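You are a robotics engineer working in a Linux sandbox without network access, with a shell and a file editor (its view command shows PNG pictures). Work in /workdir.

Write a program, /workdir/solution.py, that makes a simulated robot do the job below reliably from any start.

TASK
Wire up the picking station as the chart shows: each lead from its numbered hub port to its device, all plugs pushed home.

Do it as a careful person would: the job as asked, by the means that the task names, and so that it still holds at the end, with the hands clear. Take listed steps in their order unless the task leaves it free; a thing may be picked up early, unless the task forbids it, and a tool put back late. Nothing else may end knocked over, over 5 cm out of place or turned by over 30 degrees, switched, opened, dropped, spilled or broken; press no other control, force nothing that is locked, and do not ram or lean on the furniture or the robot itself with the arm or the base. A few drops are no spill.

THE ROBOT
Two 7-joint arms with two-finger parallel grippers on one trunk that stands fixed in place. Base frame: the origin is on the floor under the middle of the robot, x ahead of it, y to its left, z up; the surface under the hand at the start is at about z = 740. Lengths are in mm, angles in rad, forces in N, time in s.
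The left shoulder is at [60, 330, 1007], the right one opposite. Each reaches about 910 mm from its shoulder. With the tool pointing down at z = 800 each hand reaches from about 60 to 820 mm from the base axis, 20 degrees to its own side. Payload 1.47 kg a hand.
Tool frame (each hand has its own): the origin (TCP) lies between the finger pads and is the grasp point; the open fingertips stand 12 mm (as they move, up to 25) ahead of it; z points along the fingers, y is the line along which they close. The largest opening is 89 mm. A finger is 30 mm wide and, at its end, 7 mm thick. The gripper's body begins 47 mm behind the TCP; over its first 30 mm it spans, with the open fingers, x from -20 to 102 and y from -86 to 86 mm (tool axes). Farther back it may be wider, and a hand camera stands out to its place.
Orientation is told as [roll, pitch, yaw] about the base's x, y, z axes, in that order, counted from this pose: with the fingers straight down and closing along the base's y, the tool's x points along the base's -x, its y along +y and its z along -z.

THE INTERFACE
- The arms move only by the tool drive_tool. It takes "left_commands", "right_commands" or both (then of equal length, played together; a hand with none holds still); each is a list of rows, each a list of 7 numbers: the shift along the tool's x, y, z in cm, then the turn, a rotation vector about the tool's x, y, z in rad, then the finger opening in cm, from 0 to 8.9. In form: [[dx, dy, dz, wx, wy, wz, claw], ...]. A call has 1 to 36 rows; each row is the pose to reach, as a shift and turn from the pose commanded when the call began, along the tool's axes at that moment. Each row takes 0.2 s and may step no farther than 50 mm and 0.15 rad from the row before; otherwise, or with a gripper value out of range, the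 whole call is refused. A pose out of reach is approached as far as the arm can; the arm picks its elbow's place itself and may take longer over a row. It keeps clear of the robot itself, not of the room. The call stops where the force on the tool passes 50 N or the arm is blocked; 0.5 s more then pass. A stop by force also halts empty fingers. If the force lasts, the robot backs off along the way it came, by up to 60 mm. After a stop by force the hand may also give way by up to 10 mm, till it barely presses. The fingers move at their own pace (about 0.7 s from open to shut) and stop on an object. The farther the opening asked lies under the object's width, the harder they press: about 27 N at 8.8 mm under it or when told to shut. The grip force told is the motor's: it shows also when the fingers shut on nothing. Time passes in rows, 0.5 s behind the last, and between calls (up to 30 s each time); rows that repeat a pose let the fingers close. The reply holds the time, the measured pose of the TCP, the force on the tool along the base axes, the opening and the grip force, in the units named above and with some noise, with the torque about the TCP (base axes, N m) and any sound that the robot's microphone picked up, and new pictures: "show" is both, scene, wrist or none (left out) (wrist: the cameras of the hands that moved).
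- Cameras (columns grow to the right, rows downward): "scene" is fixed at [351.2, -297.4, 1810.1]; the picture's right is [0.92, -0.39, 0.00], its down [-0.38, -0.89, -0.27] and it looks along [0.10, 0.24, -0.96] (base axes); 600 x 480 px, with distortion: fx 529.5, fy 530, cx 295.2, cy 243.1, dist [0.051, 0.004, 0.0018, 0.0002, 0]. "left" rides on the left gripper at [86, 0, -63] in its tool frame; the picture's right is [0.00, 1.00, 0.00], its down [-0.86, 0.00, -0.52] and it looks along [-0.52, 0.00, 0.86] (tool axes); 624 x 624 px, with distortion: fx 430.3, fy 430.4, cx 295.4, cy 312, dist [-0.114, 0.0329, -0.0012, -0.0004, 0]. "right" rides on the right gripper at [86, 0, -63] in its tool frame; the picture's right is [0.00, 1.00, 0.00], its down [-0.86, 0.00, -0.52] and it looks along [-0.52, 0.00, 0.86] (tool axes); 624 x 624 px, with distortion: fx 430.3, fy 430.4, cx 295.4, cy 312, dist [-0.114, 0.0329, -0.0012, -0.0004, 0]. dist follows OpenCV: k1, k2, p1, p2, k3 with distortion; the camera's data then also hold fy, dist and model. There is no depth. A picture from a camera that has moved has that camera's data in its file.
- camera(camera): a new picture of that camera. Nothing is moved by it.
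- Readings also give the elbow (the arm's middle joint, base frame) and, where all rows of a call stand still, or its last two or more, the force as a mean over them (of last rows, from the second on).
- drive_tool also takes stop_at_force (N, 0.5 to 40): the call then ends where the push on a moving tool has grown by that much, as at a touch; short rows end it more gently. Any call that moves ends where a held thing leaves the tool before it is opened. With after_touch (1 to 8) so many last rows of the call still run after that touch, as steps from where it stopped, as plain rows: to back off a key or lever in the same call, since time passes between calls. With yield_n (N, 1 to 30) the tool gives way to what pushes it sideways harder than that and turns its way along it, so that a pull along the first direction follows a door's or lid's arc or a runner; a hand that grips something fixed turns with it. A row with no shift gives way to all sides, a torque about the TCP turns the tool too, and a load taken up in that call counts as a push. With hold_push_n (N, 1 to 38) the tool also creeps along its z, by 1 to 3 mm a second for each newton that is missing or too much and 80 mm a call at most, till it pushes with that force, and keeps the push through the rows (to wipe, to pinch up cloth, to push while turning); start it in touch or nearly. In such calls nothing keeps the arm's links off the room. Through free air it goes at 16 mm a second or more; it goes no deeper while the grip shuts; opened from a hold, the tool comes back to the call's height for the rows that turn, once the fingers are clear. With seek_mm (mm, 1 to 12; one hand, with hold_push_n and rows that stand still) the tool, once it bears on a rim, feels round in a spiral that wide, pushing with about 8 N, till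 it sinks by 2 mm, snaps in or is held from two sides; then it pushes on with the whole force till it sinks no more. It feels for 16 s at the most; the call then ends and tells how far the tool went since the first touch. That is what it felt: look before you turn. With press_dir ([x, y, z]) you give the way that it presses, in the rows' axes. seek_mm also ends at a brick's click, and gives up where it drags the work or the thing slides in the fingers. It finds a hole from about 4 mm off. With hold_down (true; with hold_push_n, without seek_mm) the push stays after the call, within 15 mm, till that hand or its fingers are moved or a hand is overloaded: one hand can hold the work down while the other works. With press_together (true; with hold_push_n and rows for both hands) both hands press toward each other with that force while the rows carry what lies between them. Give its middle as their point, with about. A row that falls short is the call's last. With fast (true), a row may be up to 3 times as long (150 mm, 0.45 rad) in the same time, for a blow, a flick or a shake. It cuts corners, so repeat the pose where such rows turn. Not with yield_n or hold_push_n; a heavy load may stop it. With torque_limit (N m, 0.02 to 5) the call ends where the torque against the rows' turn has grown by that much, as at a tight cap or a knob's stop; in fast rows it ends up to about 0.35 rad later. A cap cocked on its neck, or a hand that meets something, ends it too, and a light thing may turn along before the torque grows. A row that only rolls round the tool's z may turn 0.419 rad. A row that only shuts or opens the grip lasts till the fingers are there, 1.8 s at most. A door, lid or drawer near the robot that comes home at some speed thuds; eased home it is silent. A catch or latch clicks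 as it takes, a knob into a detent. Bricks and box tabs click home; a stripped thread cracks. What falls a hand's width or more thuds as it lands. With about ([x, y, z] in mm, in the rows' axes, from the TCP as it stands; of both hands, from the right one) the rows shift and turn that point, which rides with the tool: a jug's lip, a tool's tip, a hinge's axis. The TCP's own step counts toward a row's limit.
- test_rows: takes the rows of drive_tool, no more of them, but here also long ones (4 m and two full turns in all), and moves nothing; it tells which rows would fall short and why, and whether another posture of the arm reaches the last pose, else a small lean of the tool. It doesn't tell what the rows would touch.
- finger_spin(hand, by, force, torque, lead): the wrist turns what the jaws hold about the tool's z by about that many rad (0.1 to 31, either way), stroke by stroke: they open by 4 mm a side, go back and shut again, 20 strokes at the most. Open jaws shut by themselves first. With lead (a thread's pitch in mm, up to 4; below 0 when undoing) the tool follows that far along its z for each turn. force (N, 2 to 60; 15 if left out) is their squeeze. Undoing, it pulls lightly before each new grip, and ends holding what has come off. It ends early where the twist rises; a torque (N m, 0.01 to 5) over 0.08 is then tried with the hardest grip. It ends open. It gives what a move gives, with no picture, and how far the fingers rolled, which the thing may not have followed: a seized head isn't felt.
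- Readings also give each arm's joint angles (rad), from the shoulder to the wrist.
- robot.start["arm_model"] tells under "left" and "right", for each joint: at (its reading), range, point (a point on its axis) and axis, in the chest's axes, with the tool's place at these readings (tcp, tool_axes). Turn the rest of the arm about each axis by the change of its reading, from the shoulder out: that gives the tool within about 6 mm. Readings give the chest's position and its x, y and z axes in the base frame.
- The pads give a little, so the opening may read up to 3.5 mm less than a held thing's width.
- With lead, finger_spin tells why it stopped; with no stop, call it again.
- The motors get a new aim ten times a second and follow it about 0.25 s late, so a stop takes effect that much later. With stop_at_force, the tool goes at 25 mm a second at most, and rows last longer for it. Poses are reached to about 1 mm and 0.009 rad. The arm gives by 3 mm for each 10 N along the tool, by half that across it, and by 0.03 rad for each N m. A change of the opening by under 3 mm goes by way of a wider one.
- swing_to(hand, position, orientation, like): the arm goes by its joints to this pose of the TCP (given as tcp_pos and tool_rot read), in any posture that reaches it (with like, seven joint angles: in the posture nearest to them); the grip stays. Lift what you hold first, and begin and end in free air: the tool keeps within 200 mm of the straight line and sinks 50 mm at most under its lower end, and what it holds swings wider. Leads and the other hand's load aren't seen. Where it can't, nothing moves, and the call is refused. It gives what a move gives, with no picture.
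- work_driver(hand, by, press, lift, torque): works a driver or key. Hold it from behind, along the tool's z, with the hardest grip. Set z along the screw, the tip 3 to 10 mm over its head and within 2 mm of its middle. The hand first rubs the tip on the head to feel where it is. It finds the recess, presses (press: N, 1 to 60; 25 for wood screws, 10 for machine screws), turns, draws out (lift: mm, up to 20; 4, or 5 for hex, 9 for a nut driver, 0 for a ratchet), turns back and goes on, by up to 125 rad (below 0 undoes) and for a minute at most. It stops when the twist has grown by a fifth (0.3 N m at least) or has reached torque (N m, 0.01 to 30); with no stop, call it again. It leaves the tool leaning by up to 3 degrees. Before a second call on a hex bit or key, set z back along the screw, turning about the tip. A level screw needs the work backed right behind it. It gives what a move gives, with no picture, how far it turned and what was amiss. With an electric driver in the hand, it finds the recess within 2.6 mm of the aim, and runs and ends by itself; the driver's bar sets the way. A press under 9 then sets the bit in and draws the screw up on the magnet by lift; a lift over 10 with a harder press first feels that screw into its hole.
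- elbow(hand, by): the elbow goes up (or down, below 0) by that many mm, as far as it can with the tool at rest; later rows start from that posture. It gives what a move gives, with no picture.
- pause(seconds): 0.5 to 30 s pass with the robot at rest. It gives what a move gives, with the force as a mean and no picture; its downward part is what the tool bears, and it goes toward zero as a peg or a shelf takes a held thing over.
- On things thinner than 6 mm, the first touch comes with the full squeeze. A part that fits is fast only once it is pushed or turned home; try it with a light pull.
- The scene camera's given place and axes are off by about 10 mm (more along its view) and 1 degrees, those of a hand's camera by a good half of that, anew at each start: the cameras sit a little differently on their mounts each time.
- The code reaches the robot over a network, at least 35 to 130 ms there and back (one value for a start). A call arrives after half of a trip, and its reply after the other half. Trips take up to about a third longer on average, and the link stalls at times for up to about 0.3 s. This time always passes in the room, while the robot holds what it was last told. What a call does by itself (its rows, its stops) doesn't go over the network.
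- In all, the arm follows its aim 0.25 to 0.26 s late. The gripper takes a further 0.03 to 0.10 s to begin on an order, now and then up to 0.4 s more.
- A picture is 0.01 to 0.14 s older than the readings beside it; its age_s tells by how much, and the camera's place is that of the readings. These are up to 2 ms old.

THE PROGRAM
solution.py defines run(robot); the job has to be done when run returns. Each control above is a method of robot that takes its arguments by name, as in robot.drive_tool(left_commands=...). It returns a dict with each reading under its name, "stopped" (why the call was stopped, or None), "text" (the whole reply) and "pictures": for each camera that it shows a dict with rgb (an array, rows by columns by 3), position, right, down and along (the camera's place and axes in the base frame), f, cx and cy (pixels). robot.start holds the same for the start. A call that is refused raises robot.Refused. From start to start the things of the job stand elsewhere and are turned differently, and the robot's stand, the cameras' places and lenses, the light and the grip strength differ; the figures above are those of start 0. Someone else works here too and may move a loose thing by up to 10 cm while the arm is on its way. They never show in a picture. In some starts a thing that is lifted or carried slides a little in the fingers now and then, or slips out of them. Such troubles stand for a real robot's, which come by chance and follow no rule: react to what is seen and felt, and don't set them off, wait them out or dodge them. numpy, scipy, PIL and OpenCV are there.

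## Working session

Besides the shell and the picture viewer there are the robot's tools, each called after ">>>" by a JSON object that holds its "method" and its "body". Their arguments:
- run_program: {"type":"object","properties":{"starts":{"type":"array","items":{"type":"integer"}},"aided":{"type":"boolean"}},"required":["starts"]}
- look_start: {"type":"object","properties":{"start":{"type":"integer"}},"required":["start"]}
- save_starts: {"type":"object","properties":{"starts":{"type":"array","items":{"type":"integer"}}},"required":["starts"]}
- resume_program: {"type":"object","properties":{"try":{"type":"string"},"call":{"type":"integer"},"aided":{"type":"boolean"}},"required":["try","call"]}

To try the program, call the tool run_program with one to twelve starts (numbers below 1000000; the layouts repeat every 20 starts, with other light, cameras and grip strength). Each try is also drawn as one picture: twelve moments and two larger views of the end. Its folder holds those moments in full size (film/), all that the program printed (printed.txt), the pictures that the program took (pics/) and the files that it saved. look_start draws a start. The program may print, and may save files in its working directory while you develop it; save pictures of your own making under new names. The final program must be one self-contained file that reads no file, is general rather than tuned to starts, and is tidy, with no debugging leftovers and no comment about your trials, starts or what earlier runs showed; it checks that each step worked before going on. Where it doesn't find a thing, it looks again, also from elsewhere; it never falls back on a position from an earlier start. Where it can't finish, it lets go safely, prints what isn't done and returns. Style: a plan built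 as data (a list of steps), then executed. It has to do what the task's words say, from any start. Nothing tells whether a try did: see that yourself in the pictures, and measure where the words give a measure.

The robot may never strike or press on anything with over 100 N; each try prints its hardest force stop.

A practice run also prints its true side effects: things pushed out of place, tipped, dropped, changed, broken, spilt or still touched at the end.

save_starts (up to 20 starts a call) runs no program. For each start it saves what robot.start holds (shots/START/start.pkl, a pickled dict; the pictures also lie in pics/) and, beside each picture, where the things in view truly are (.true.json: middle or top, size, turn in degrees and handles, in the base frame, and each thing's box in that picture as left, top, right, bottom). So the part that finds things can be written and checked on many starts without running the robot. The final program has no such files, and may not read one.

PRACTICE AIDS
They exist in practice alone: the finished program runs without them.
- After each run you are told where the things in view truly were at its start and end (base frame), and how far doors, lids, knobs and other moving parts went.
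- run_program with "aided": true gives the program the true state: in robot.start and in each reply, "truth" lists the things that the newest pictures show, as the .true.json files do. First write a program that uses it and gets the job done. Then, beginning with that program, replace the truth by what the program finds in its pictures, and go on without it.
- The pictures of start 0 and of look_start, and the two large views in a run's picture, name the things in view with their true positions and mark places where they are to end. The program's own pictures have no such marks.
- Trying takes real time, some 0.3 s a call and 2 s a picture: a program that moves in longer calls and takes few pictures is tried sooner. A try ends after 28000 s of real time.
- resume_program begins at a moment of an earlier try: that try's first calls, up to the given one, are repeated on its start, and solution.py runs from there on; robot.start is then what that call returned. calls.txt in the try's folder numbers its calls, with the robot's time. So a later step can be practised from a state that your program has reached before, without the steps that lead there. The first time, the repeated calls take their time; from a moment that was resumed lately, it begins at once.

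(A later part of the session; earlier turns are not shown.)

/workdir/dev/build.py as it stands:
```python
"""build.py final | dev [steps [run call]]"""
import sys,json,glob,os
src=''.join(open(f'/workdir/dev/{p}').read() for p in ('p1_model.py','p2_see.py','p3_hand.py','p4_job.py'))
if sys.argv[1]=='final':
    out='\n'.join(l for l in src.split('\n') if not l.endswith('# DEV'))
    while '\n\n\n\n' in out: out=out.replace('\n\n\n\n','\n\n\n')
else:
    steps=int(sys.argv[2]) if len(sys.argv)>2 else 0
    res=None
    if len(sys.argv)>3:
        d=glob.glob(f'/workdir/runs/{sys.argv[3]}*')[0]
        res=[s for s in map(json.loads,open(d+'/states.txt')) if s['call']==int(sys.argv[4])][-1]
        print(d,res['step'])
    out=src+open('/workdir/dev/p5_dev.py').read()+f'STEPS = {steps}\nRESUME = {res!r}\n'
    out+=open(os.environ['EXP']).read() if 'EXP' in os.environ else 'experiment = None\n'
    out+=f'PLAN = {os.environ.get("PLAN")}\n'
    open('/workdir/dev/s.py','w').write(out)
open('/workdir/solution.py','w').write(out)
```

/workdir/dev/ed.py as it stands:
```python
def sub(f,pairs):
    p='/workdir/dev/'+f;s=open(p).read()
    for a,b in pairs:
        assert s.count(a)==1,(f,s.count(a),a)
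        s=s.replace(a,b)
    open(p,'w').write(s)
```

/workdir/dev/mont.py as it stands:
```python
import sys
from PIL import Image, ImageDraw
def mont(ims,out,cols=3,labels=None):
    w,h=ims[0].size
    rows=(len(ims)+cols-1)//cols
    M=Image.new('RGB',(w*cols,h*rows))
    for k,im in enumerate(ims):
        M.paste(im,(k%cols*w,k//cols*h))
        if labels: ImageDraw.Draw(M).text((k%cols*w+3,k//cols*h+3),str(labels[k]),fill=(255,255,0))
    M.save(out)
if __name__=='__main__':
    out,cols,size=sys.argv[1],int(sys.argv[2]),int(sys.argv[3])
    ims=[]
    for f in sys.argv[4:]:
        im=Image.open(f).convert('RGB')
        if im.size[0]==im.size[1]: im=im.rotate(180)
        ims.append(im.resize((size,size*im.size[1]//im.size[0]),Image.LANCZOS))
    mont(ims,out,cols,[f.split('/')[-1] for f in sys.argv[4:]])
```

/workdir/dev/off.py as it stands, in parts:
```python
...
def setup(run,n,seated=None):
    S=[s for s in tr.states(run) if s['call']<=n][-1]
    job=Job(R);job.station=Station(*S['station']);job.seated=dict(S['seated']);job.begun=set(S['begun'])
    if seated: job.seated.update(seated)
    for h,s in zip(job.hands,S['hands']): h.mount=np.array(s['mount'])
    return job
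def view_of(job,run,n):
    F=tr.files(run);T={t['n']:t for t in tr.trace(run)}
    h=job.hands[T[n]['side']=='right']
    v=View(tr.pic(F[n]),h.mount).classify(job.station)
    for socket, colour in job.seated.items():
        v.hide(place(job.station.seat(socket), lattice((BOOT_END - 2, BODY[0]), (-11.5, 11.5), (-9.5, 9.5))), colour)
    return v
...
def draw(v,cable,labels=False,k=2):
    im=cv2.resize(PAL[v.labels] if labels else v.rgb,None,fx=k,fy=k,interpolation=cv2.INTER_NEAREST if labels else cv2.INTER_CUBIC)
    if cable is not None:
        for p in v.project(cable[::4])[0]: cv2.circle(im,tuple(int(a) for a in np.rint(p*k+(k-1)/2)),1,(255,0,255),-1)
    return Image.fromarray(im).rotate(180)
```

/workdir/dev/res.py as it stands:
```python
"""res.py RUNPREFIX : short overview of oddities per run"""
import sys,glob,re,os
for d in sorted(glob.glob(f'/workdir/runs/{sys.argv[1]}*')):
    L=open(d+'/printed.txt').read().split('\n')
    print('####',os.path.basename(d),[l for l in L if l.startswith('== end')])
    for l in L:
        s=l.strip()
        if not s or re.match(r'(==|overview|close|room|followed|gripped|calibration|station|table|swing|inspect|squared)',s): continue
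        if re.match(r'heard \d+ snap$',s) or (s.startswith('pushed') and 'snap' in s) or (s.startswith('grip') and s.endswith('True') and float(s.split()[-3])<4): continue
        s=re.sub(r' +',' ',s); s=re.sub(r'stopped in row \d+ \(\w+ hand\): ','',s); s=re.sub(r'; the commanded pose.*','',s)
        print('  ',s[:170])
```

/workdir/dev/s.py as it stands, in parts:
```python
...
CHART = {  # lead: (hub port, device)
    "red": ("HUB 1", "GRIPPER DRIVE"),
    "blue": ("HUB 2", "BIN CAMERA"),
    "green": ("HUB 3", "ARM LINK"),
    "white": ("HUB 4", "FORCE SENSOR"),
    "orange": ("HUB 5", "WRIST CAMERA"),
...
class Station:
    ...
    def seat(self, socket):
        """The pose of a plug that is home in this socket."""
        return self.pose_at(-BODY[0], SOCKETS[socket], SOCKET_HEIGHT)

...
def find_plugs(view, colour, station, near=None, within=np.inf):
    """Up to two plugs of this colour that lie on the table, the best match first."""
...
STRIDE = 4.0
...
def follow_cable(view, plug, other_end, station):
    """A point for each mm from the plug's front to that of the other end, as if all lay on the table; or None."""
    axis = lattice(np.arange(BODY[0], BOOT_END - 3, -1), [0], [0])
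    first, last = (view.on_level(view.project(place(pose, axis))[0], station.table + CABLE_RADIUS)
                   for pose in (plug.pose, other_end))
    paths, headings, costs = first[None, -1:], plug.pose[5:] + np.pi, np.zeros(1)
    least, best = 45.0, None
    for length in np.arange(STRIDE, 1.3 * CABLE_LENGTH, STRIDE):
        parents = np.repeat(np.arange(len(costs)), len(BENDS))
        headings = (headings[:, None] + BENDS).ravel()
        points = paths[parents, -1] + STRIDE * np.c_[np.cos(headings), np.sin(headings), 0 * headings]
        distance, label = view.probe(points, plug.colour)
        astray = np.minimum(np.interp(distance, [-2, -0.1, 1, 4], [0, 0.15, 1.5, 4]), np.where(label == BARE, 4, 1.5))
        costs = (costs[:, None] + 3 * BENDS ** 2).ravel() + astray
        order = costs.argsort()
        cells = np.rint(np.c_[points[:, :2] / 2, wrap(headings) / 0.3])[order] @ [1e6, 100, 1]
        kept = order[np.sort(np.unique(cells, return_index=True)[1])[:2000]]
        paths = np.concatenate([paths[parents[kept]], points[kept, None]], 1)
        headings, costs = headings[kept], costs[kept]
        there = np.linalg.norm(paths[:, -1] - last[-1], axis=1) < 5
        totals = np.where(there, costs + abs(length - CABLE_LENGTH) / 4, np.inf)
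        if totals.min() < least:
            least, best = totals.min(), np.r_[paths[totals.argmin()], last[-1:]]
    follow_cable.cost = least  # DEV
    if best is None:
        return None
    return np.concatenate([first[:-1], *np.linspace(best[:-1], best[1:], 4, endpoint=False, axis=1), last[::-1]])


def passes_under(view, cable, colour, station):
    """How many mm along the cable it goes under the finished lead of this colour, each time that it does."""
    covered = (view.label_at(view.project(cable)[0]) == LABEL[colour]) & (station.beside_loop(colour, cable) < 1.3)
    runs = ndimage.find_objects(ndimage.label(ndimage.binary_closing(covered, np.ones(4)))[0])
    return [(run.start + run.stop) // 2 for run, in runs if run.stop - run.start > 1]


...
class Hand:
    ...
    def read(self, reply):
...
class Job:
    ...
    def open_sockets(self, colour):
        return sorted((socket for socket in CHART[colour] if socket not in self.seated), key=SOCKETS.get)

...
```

```bash
cd /workdir/dev; python3 res.py 039 | cut -c1-170; grep -l "Not done" ../runs/039*/printed.txt; diff -rq old22 . | grep -v "Only in"
```

```text
#### 039_start165 ['== end () call 279 t 763.3']
   grip SIGNAL LAMP right ends (4, 19.2) 50 [ 491.47 -304.1 768.08 0. 0.17 -3.04] 1.43 5.43 False
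   pushed [-4.92 0.09 -1.27 0. -0.02 -0. ] [ 0.3 0. -2.8] None True
   sought [ 2.98 -0.11 0.03 -0.03 -0.06 -0.01] [-8.06 -1.02 0.21] snap it sank and bears again, or is held from two sides
   pushed [-8.12 -1.03 -3.7 -0. -0.01 -0. ] [-2. 0.1 0.7] None True
   sought [ 1.68 0.07 1. -0.01 -0.05 0. ] [-8.31 0.16 1.09] snap it sank and bears again, or is held from two sides
   grip GRIPPER DRIVE left ends (4, 19.2) 50 [482.6 210.74 765.9 0. 0. 0.36] 4.63 8.63 False
   lay aside at [-140.38 298.1 6.5 ] 0.001546695121361616 0
#### 039_start166 ['== end () call 300 t 800.5']
   grip ARM LINK right sides (-6.5, 0) 27.0 [ 286.06 -207.17 769.92 0. 0.17 1.91] 1.3 1.3 False
   lay aside at [-215. 32.24 6.5 ] 5.053029154580201 0
   grip HUB 5 right sides (8, 0) 27.0 [338.44 -63.38 767.94 0. -0.17 -1.82] 2.04 6.04 False
   lay aside at [-139. 24.49 6.5 ] 1.3227178828865833 0
   grip BIN CAMERA left boot (-31, 0) 12 [274.68 87.98 765.96 0. 0. 1.1 ] 2.17 6.17 False
   lay aside at [-224.13 139.72 6.5 ] 4.237095836167229 0
   grip GRIPPER DRIVE left ends (4, 19.2) 50 [393.9 151.82 765.76 0. 0. 0.06] 4.42 8.42 False
   lay aside at [-100.2 263.75 6.5 ] 4.776397988536135 0
#### 039_start168 ['== end () call 268 t 747.1']
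   grip ARM LINK right sides (-6.5, 0) 27.0 [ 362.6 -167.55 767.38 0. 0. 2.14] 0.89 0.89 False
   lay aside at [-187.8 -43.1 6.5] 5.285253227126428 0
   grip GRIPPER DRIVE left ends (4, -19.2) 50 [488.18 138.78 767.85 0. 0.17 3.12] 1.57 5.57 False
#### 039_start172 ['== end () call 350 t 957.9']
   grip ARM LINK right sides (17, 0) 23 [ 374.73 -237.84 770.33 0. 0. 1.35] 2.48 2.48 False
   lay aside at [-236.57 -11.95 6.5 ] 0.00113870942236748 0
   pushed [-4.54 -0.46 -0.62 -0. -0.01 0. ] [ 2.5 0.3 -3.2] None True
   sought [ 2.26 0.84 0.88 0.03 -0.08 -0.02] [-8.21 -0.51 0.85] snap it sank and bears again, or is held from two sides
   lay aside at [-226.79 -214.34 6.5 ] 1.6159433997230566 0
   grip GRIPPER DRIVE left ends (4, 19.2) 50 [497.59 195.55 765.83 0. 0. 0.32] 4.69 8.69 False
   lay aside at [-126.65 292.59 6.5 ] 1.5011387094223674 0
   grip GRIPPER DRIVE left sides (-6.5, 0) 27.0 [420.34 192.47 771.53 0.2 0.17 -2.5 ] 7.1 8.48 True
   lay aside at [-182.71 274.16 6.5 ] 0.6397789562796432 0
   tug 14.7 left [-128.47 -50.2 25.6 ] [-133.21 293.1 39.6 ] -2.852830999016381
   pinched [ 0.03 1.18 -0.43 0. -0. -0. ] 3.5 [-0.13 -0.08 0.4 ]
   tugged [-1.05 -0.71 -0.93 0. 0. 0. ] 3.5 [ 1. -1.7 0.3]
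   pressed again HUB 1 [ 0.9 -0.4 0. -0.01 -0.01 -0. ] [-0.1 1.3 1.7]
#### 039_start185 ['== end () call 305 t 844.6']
   grip SIGNAL LAMP right ends (4, 19.2) 50 [ 490.89 -302.94 768.3 0. 0.17 -3.05] 1.43 5.43 False
   pushed [-6.54 0.58 -1.89 0. -0.01 0. ] [-2.6 0.8 1.3] None True
   sought [ 5.66 -0.52 3.91 0.05 -0.16 0.01] [-10.78 0.39 1.99] snap it sank and bears again, or is held from two sides
   grip GRIPPER DRIVE left ends (4, 19.2) 50 [483. 213.63 766.12 0. 0. 0.37] 4.62 8.62 False
   lay aside at [-140.49 299.77 6.5 ] -0.0005008978331365578 0
   lay aside at [-181.07 -32.13 6.5 ] 4.6087478091892695 0
   pressed again WRIST CAMERA [ 1.1 0.1 0.4 0. -0.01 0. ] [-1.6 -0.6 0.3]
#### 039_start186 ['== end () call 285 t 797.5']
   grip ARM LINK right boot (-31, 0) 12 [ 278.64 -189.47 765.88 0. 0. 1.91] 1.6 1.6 False
   lay aside at [-214.92 31.04 6.5 ] 5.053966613344625 0
   grip HUB 5 right sides (8, 0) 27.0 [338.03 -67.34 767.38 0. 0. -1.85] 2.0 6.0 False
   lay aside at [-138.13 24.68 6.5 ] 1.2912385922038798 0
   grip HUB 5 right sides (-6.5, 0) 22 [357.94 -82.14 769.7 -0.2 0. -1.87] 4.1 5.35 True
   lay aside at [-138.6 35.17 6.5 ] 1.2706272225350674 0
   grip BIN CAMERA left boot (-31, 0) 12 [273.87 88.11 765.88 0. 0. 1.1 ] 1.99 5.99 False
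   lay aside at [-224.15 140.31 6.5 ] 4.240606524723289 0
   grip GRIPPER DRIVE left ends (4, 19.2) 50 [392.81 151.4 765.68 0. 0. 0.05] 4.42 8.42 False
   lay aside at [-100.48 264.21 6.5 ] 4.762529504988426 0
#### 039_start192 ['== end () call 358 t 989.9']
   grip ARM LINK right sides (8, 0) 27.0 [ 375.19 -238.99 769.31 0. 0.32 -1.8 ] 2.53 2.53 False
   lay aside at [-236.19 -12.63 6.5 ] 0.002040622558053915 0
   grip HUB 5 right sides (-6.5, 0) 27.0 [388.32 -1.04 770.36 0. 0. -2. ] 5.04 6.44 True
   pushed [-7.99 -0.59 -1.7 0. -0.01 -0. ] [-3.4 0.6 0.8] None True
   sought [ 1.51 1.31 0.9 -0. -0.04 -0.01] [-8.15 0.68 0.98] snap it sank and bears again, or is held from two sides
   grip ARM LINK right ends (4, 19.2) 50 [ 313.94 -241.86 770.48 0.08 0.17 -0.91] 4.95 8.95 False
   green lead: the fingers shut to 0 mm, not on the plug's ends
   tug 17.6 right [-88.91 -92.81 25.6 ] [-68.73 59.65 39.6 ] -0.4002727941475899
   pinched [ 2.2 1.18 2.24 0. -0. 0. ] 0.3 [ 0.19 -0.03 1.06]
   tugged [ -17.67 -151.33 -11.76 0. -0. 0. ] 0.3 [ 0.19 -0.03 1.06]
   tug 22.4 right [-109.96 -91.92 25.6 ] [-71.39 69.53 39.6 ] -0.23326025092922203
   pinched [2.65 0.73 7.24 0.01 0. 0. ] 0.0 [0.61 0.8 1.33]
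   tugged [ -35.59 -160.8 -6.76 0.01 0. 0. ] 0.0 [0.61 0.8 1.33]
   tug 45.1 right [ -71.35 -106.79 25.6 ] [ -84.28 -261.2 39.6 ] -0.592244903490299
   pinched [ 2.81 0.02 3.64 -0.01 -0. -0. ] 3.5 [ 0.48 -0.45 2.58]
   tugged [ 11.92 133.26 1.14 0.01 -0. 0.01] 4.1 [1.9 2.7 0.8]
   give way [2. 1.8 2. ]
   give way [-2.53 -0.04 -0.05]
   give way [2.65 1.57 2.44]
   pressed again HUB 6 [ 2.3 0.1 0. 0.01 -0.01 0. ] [-0.7 -0.4 -0.3]
   pressed again HUB 4 [ 0.2 0.3 -0.1 0.01 -0. 0. ] [-1.9 -0.5 2. ]
   pressed again GRIPPER DRIVE [ 0.4 -0.1 0.2 -0. -0.01 -0. ] [-1.2 0.7 0.2]
#### 039_start212 ['== end () call 272 t 799.5']
   grip ARM LINK right sides (17, 0) 23 [ 373.71 -244.42 770.11 0. -0.17 1.34] 2.75 2.75 False
   lay aside at [-236.27 -13.06 6.5 ] 0.000952826539321356 0
   pushed [-9.56 0.44 -1.15 0. -0.01 0. ] [-0.6 -0.1 1.5] None True
   sought [-0.26 0.54 0.15 -0.01 -0.06 0.01] [-7.85 0.18 2.41] snap it sank and bears again, or is held from two sides
   grip GRIPPER DRIVE left ends (4, 19.2) 50 [494.73 193.55 765.95 0. 0. 0.34] 4.68 8.68 False
   lay aside at [-129.12 291.83 6.5 ] 1.5009528265393213 0
   tug 15.9 left [-126.16 -57.58 25.6 ] [-137.38 283.01 39.6 ] -2.8072572809739667
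   pinched [ 0.12 -0.63 2.15 0. 0. 0. ] 1.9 [-0.15 0.35 0.8 ]
   tugged [-0.54 -0.51 -0.85 -0. 0. 0. ] 1.9 [-0.1 -2. 0.3]
```

```bash
cd /workdir/dev; python3 tr.py pics 039_start192 620 352 354 355; grep -n "green\|tug\|followed\|lay aside\|HUB 3\|ARM LINK" ../runs/039_start192/printed.txt | sed -n 1,200p | grep -v inspect | tail -42 | cut -c1-190
```

```text
34:  grip ARM LINK right sides (8, 0) 27.0 [ 375.19 -238.99  769.31    0.      0.32   -1.8 ] 2.53 2.53 False
36:  lay aside at [-236.19  -12.63    6.5 ] 0.002040622558053915 0
64:  followed 155 {'red': [149, 206]} 24.0
74:  followed 172 {'blue': [85, 397]} 14.1
81:  followed 185 {'blue': [119, 312]} 16.3
91:  followed 200 {} 19.8
97:== make_room ('green',) call 211 t 590.9
99:== wire ('green', ('HUB 3', 'ARM LINK')) call 212 t 592.6
103:  followed 219 {} 19.7
104:  grip ARM LINK right ends (4, 19.2) 50 [ 313.94 -241.86  770.48    0.08    0.17   -0.91] 4.95 8.95 False
106:green lead: the fingers shut to 0 mm, not on the plug's ends
109:  followed 232 {} 20.0
110:  grip HUB 3 right sides (-6.5, 0) 27.0 [ 306.18 -183.31  767.56    0.      0.     -2.27] 1.2 2.73 True
118:  followed 251 {'white': [131, 320], 'orange': [118], 'yellow': [207]} 32.8
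119:  tug 17.6 right [-88.91 -92.81  25.6 ] [-68.73  59.65  39.6 ] -0.4002727941475899
121:  tugged [ -17.67 -151.33  -11.76    0.     -0.      0.  ] 0.3 [ 0.19 -0.03  1.06]
126:  followed 263 {'white': [136, 340], 'orange': [116], 'yellow': [205, 235]} 28.3
127:  tug 22.4 right [-109.96  -91.92   25.6 ] [-71.39  69.53  39.6 ] -0.23326025092922203
129:  tugged [ -35.59 -160.8    -6.76    0.01    0.      0.  ] 0.0 [0.61 0.8  1.33]
134:  followed 276 {'white': [140, 338], 'orange': [133], 'yellow': [206, 231]} 28.7
135:  tug 45.1 right [ -71.35 -106.79   25.6 ] [ -84.28 -261.2    39.6 ] -0.592244903490299
137:  tugged [ 11.92 133.26   1.14   0.01  -0.     0.01] 4.1 [1.9 2.7 0.8]
143:  followed 293 {'white': [132], 'orange': [126], 'yellow': [214]} 24.9
144:  grip ARM LINK right sides (-6.5, 0) 27.0 [ 313.73 -160.81  767.56    0.      0.     -0.2 ] 0.76 2.65 True
```

View /workdir/v/a.png

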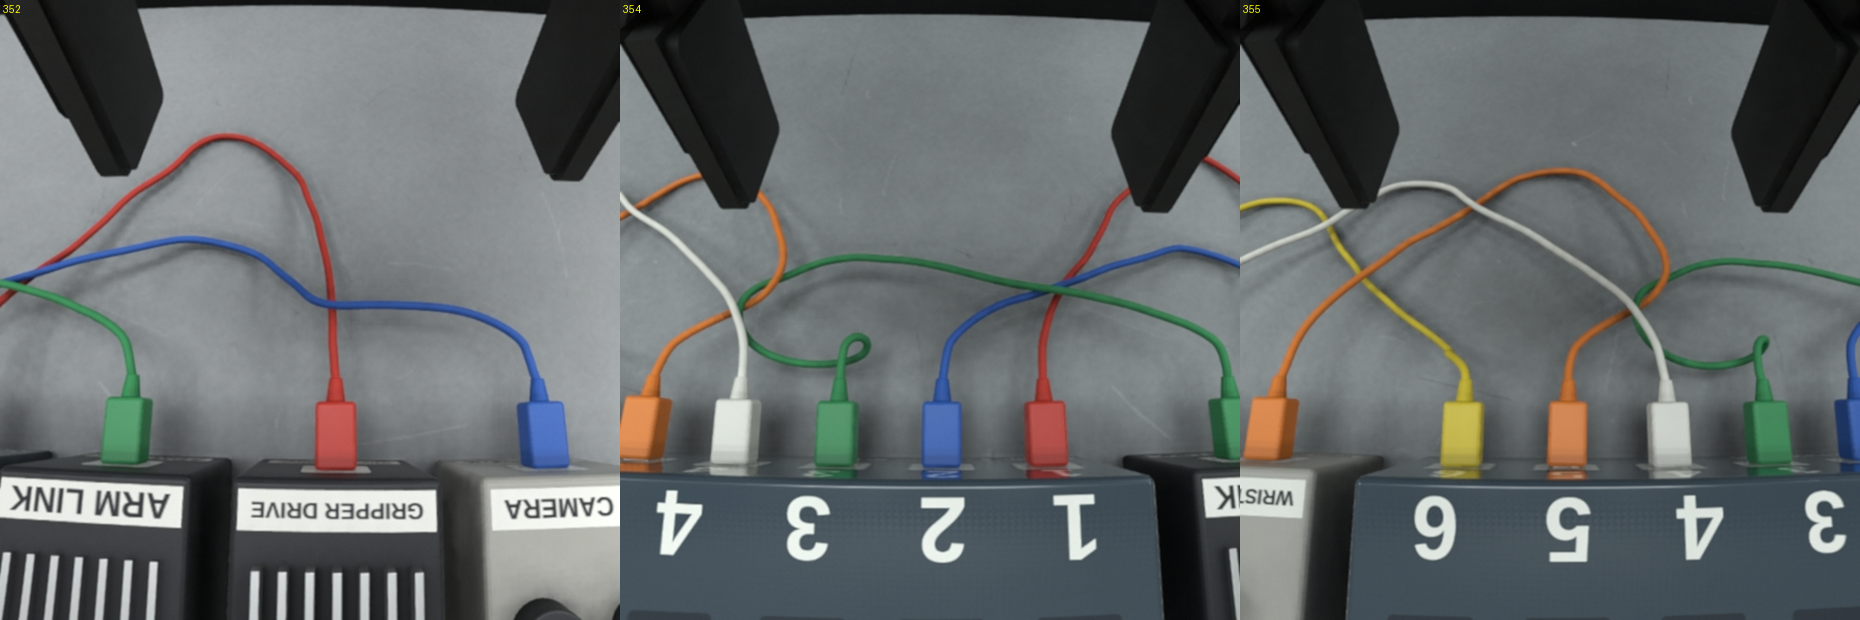

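```bash
cd /workdir/dev; sed -n 97,118p ../runs/039_start192/printed.txt | cut -c1-200; python3 tr.py pics 039_start192 900 215 229
```

```text
== make_room ('green',) call 211 t 590.9
  room #212 
== wire ('green', ('HUB 3', 'ARM LINK')) call 212 t 592.6
  swing left [ 378.5   508.7  1078.2     0.     -0.      3.14] [ 0.69 -0.69 -0.84  2.07 -0.5   1.58 -0.02]
  overview #216 gr[-239.7, -88.5, 6.5]r0.00p0.00h-133m0.16 gr[-240.0, -118.6, 6.5]r0.00p0.00h-142m0.18
  close #219 gr[-240.8, -88.0, 6.5]r0.00p0.00h-132m0.13 gr[-240.8, -118.3, 6.5]r0.00p0.00h-142m0.14
  followed 219 {} 19.7
  grip ARM LINK right ends (4, 19.2) 50 [ 313.94 -241.86  770.48    0.08    0.17   -0.91] 4.95 8.95 False
  gripped [ 0.26 -0.54  0.02 -0.   -0.    0.  ] 0.2 [ 0.11  0.02 -0.26]
green lead: the fingers shut to 0 mm, not on the plug's ends
  overview #229 gr[-259.6, -122.6, 6.5]r0.00p0.00h-157m0.11 gr[-242.8, -87.0, 6.5]r0.00p0.00h-132m0.15
  close #232 gr[-243.0, -86.7, 6.5]r0.00p0.00h-130m0.10 gr[-259.8, -122.6, 6.5]r0.00p0.00h-156m0.12
  followed 232 {} 20.0
  grip HUB 3 right sides (-6.5, 0) 27.0 [ 306.18 -183.31  767.56    0.      0.     -2.27] 1.2 2.73 True
  gripped [ 0.42 -0.69 -0.26 -0.    0.01  0.  ] 17.2 [-0.12  0.11  0.08]
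   heard 242 snap
  pushed [ 1.46  0.8  -0.   -0.    0.01  0.  ] [-1.7  2.2 -1. ] snap True
  overview #246 gr[-250.1, -97.3, 6.5]r0.00p0.00h-170m0.36
  overview #247 gr[-249.4, -101.0, 6.5]r0.00p0.00h-163m0.36
  overview #248 gr[-249.8, -97.3, 6.5]r0.00p0.00h-171m0.27
  close #251 gr[-247.5, -97.8, 8.3]r-1.53p0.01h-165m0.13
  followed 251 {'white': [131, 320], 'orange': [118], 'yellow': [207]} 32.8
```

View /workdir/v/a.png

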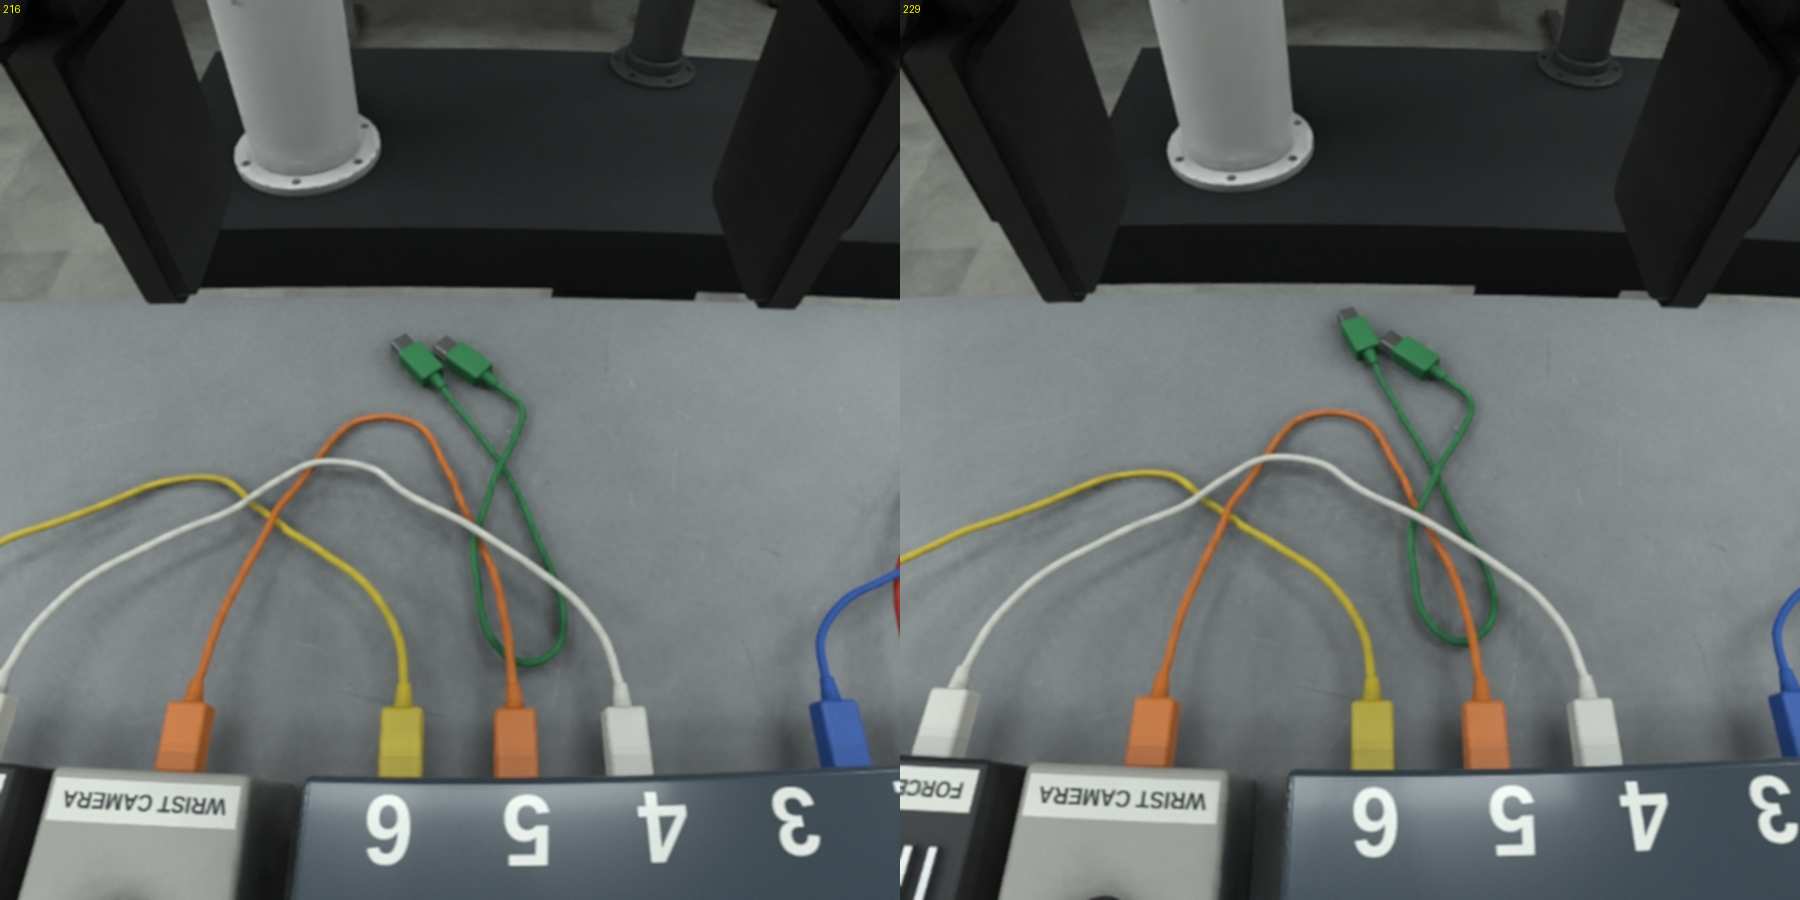

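```bash
cd /workdir/dev; cat off.py; ls w1[4-6].py; cat w16.py
```

```text
import pickle,tr,sys,glob,os,io,contextlib
from s import *
from PIL import Image
import mont
class R: start=pickle.load(open('../shots/12/start.pkl','rb')); Refused=Exception
def setup(run,n,seated=None):
    S=[s for s in tr.states(run) if s['call']<=n][-1]
    job=Job(R);job.station=Station(*S['station']);job.seated=dict(S['seated']);job.begun=set(S['begun'])
    if seated: job.seated.update(seated)
    for h,s in zip(job.hands,S['hands']): h.mount=np.array(s['mount'])
    return job
def view_of(job,run,n):
    F=tr.files(run);T={t['n']:t for t in tr.trace(run)}
    h=job.hands[T[n]['side']=='right']
    v=View(tr.pic(F[n]),h.mount).classify(job.station)
    for socket, colour in job.seated.items():
        v.hide(place(job.station.seat(socket), lattice((BOOT_END - 2, BODY[0]), (-11.5, 11.5), (-9.5, 9.5))), colour)
    return v
PAL=np.array([[140,140,140],[30,30,30],[255,0,0],[0,80,255],[0,200,0],[255,255,255],[255,140,0],[255,255,0]],np.uint8)
def draw(v,cable,labels=False,k=2):
    im=cv2.resize(PAL[v.labels] if labels else v.rgb,None,fx=k,fy=k,interpolation=cv2.INTER_NEAREST if labels else cv2.INTER_CUBIC)
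    if cable is not None:
        for p in v.project(cable[::4])[0]: cv2.circle(im,tuple(int(a) for a in np.rint(p*k+(k-1)/2)),1,(255,0,255),-1)
    return Image.fromarray(im).rotate(180)
w14.py
w15.py
w16.py
from off import *
for run,n in (('032_start152',254),('031_start132',231),('031_start132',241),('029_start112',239)):
    job=setup(run,n)
    F=tr.files(run); n=min(F,key=lambda k:abs(k-n))
    v=view_of(job,run,n); st=job.station
    P=find_plugs(v,'green',st)
    print(run,n,[st.local(p.pose[:3]).round() for p in P])
    if len(P)<2: continue
    cable=follow_cable(v,P[0],P[1].pose,st)
    if cable is None: print('none'); continue
    for course in (cable,cable[::-1]):
        cr=passes_under(v,course,'orange',st)
        T=sorted(tugs_for(course,cr[0],'green',v,job.hands,st),key=lambda t:t.cost)
        print(cr,len(course),len(T))
        for t in T[:4]:
            pinch=t.first*[1,1,1,0,0,1]
            print('   ',round(t.cost,1),t.hand.side,st.local(t.first[:3])[:2].round(),st.local(t.last[:3])[:2].round(),round(t.last[5]-t.first[5],2),'far plug',st.local(place(t.last,unplace(t.first,course[-1])))[:2].round())
```

```bash
cd /workdir/dev; cat > w17.py <<'E'
from off import *
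ims=[]
for run,n in (('039_start192',216),('039_start192',229)):
    job=setup(run,n); v=view_of(job,run,n); st=job.station
    P=find_plugs(v,'green',st)
    for a,b in ((0,1),(1,0)):
        cable=follow_cable(v,P[a],P[b].pose,st)
        print(n,a,None if cable is None else len(cable),follow_cable.cost,None if cable is None else {o:passes_under(v,cable,o,st) for o in ('white','orange')})
        ims.append(draw(v,cable,labels=(a==1),k=3).crop((700,600,1400,1500)).resize((467,600)))
mont.mont(ims,'/workdir/v/a.png',4,list(range(4)))
E
python3 w17.py
```

```text
216 0 445 19.593362013694765 {'white': [], 'orange': []}
216 1 469 20.947610363364582 {'white': [182, 320], 'orange': [246]}
229 0 457 20.254366747009875 {'white': [], 'orange': []}
229 1 457 19.703596066502598 {'white': [], 'orange': []}
```

View /workdir/v/a.png

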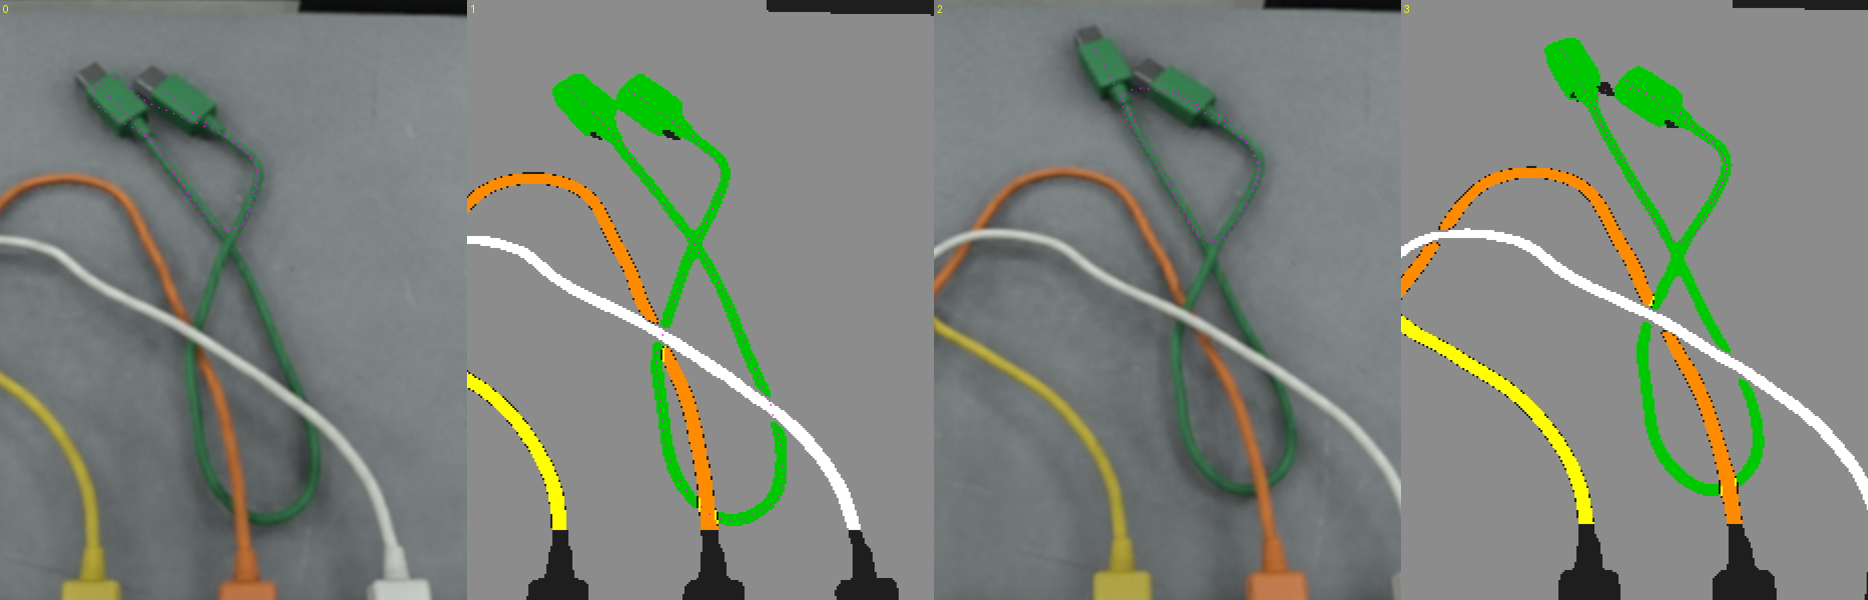

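```bash
cd /workdir/dev; cp s.py s_old.py; python3 - <<'E'
from ed import sub
sub('p2_see.py',[
('''        headings, costs = headings[kept], costs[kept]
''','''        retraced = (np.linalg.norm(paths[:, :-4] - paths[:, -1:], axis=-1) < 0.7 * STRIDE).any(1)
        headings, costs = headings[kept], costs[kept] + retraced
'''),
])
E
python3 build.py dev; python3 w17.py
cat > w18.py <<'E'
from off import *
import s_old,re,sys
from multiprocessing import Pool
def one(d):
    run=os.path.basename(d); L=open(d+'/printed.txt').read().split('\n'); out=[]
    extra={}; colour=None; n=None; sock=None
    for l in L:
        m=re.match(r"== (\w+) \('(\w+)'",l)
        if m: colour=m.group(2); extra={}
        m=re.match(r'  overview #(\d+) \S',l)
        if m: n=int(m.group(1))
        m=re.match(r'  grip (\w+ \w+) ',l)
        if m: sock=m.group(1)
        if re.match(r'  (pushed|sought).* snap',l): extra[sock]=colour
        if l.startswith('  followed'):
            job=setup(run,n,extra); v=view_of(job,run,n); st=job.station
            P=find_plugs(v,colour,st)
            ends=[st.seat(s) for s in CHART[colour] if s in job.seated]+[p.pose for p in P[1:]]
            if not P or not ends: continue
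            r=[]
            for f in (s_old.follow_cable,follow_cable):
                c=f(v,P[0],ends[0],st)
                r.append((None if c is None else {o:len(passes_under(v,c,o,st)) for o in CHART if o!=colour and not job.open_sockets(o) and passes_under(v,c,o,st)},round(f.cost,1),c))
            same=(r[0][2] is None)==(r[1][2] is None) and r[0][0]==r[1][0]
            out.append((same,run,n,colour,r[0][:2],r[1][:2]))
    return out
if __name__=='__main__':
    D=sorted(glob.glob('/workdir/runs/039*')+glob.glob('/workdir/runs/031*')+glob.glob('/workdir/runs/032*'))
    with Pool(2) as p: R=sum(p.map(one,D,1),[])
    print(len(R),sum(r[0] for r in R), 'none',sum(r[4][0] is None for r in R),sum(r[5][0] is None for r in R))
    print('mean rise',np.mean([r[5][1]-r[4][1] for r in R]))
    for r in R:
        if not r[0]: print(r[1:])
E
OMP_NUM_THREADS=1 timeout 560 python3 w18.py
```

```text
216 0 465 21.887025938303115 {'white': [183, 318], 'orange': [243]}
216 1 465 21.29389652896328 {'white': [182, 316], 'orange': [242]}
229 0 473 22.949951846509745 {'white': [179, 320], 'orange': [232]}
229 1 469 22.30272346076078 {'white': [172, 312], 'orange': [225]}
184 182 none 24 24
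mean rise 0.1358695652173913
('039_start192', 216, 'green', ({}, np.float64(19.6)), ({'white': 2, 'orange': 1}, np.float64(21.9)))
('039_start192', 229, 'green', ({}, np.float64(20.3)), ({'white': 2, 'orange': 1}, np.float64(22.9)))
```

```bash
cd /workdir/dev; mkdir -p old23 && cp p*.py old23/; python3 build.py final; cd ..; wc -l solution.py; awk 'length>120{print FILENAME": "FNR": "length}' solution.py; grep -n "DEV\|print(\|open(" solution.py; python3 - <<'E'
import ast,collections,re
src=open('/workdir/solution.py').read(); t=ast.parse(src)
words=collections.Counter(re.findall(r'[A-Za-z_]\w*',src))
defs=set()
for n in ast.walk(t):
    if isinstance(n,(ast.FunctionDef,ast.ClassDef)): defs.add(n.name)
    if isinstance(n,ast.Name) and isinstance(n.ctx,ast.Store): defs.add(n.id)
    if isinstance(n,ast.Attribute) and isinstance(n.ctx,ast.Store): defs.add(n.attr)
print('once',[d for d in defs if words[d]<2])
for f in ast.walk(t):
    if isinstance(f,ast.FunctionDef):
        st={n.id for n in ast.walk(f) if isinstance(n,ast.Name) and isinstance(n.ctx,ast.Store)}|{a.arg for a in f.args.args}
        ld={n.id for n in ast.walk(f) if isinstance(n,ast.Name) and isinstance(n.ctx,ast.Load)}
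        if st-ld-{'_','self'}: print(f.name,st-ld-{'_','self'})
E
grep -n "^# ---" -B3 solution.py | head -50; tail -45 solution.py
```

```text
1634 solution.py
1135:        print(trouble)
1139:            print(further)
1634:                print(f"Not done: the {colour} lead is not plugged into {socket}")
once []
16-from scipy.optimize import least_squares
17-from scipy.spatial.transform import Rotation
18-
19:# ---------------------------------------------------------------- the job
--
63-BARE, HIDDEN = 0, 1  # pixel labels; the leads' follow
64-LABEL = {colour: 2 + i for i, colour in enumerate(CHART)}
65-
66:# ---------------------------------------------------------------- the robot
--
201-        return np.linalg.norm(np.maximum(outside, 0), axis=-1).min()
202-
203-
204:# ---------------------------------------------------------------- pictures
--
325-    return cv2.resize(level, brightness.shape[::-1], interpolation=cv2.INTER_LINEAR)
326-
327-
328:# ---------------------------------------------------------------- finding the station
--
421-    return (*unpack(x)[:2], np.median(np.abs(errors(x))))
422-
423-
424:# ---------------------------------------------------------------- finding plugs
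--
618-    return outs[drop.argmax()] if drop.max() > 5 else None
619-
620-
621:# ---------------------------------------------------------------- following cables
--
660-    return [(run.start + run.stop) // 2 for run, in runs if run.stop - run.start > 1]
661-
662-
663:# ---------------------------------------------------------------- moving a hand
--
820-        return View(reply["pictures"][self.side], self.mount)
821-
822-
823:# ---------------------------------------------------------------- choosing a grip
--
1044-                    tugs.append(Tug(hand, first, last, cost + hand.strain(first) + hand.strain(last)))
1045-    return tugs
1046-
1047:# ---------------------------------------------------------------- the steps
                    self.recover(f"{socket}: {trouble}")
        self.inspected = checked


@dataclass(frozen=True)
class Step:
    name: str
    arguments: tuple = ()
    tries: int = 2
    vital: bool = False


def make_plan():
    """Measure the station, wire each lead and look the work over. Later rounds mend what is amiss."""
    wiring = []
    for colour, sockets in STAGES:
        if sockets == CHART[colour]:
            wiring.append(Step("make_room", (colour,)))
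        wiring.append(Step("wire", (colour, sockets)))
    wiring.append(Step("inspect"))
    freeing = [Step("start_over", (colour,)) for colour in CHART]
    return [Step("measure_station", tries=3, vital=True), *wiring * 2, *freeing, *wiring * 2, Step("park")]


def execute(job, step):
    """Returns whether the step went through."""
    for _ in range(step.tries):
        try:
            getattr(job, step.name)(*step.arguments)
            return True
        except Trouble as trouble:
            job.recover(trouble)
    return False


def run(robot):
    job = Job(robot)
    plan = make_plan()
    for step in plan:
        if not execute(job, step) and step.vital:
            break
    for colour, sockets in CHART.items():
        for socket in sockets:
            if socket not in job.seated:
                print(f"Not done: the {colour} lead is not plugged into {socket}")
```

```bash
cd /workdir/dev; echo >> p3_hand.py; python3 build.py final; cp p*.py old23/; sed -n 1044,1050p ../solution.py; cp ../solution.py final23.py; md5sum ../solution.py
```

```text
                    tugs.append(Tug(hand, first, last, cost + hand.strain(first) + hand.strain(last)))
    return tugs


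# ---------------------------------------------------------------- the steps

SEARCH_POSES = ((330, 70, 1020, 0, -0.3, 0), (280, 160, 1020, 0, -0.4, 0), (430, 120, 1000, 0, -0.3, 0))
4cbdf6c7195d7f2629fcf80bbf084909  ../solution.py
```

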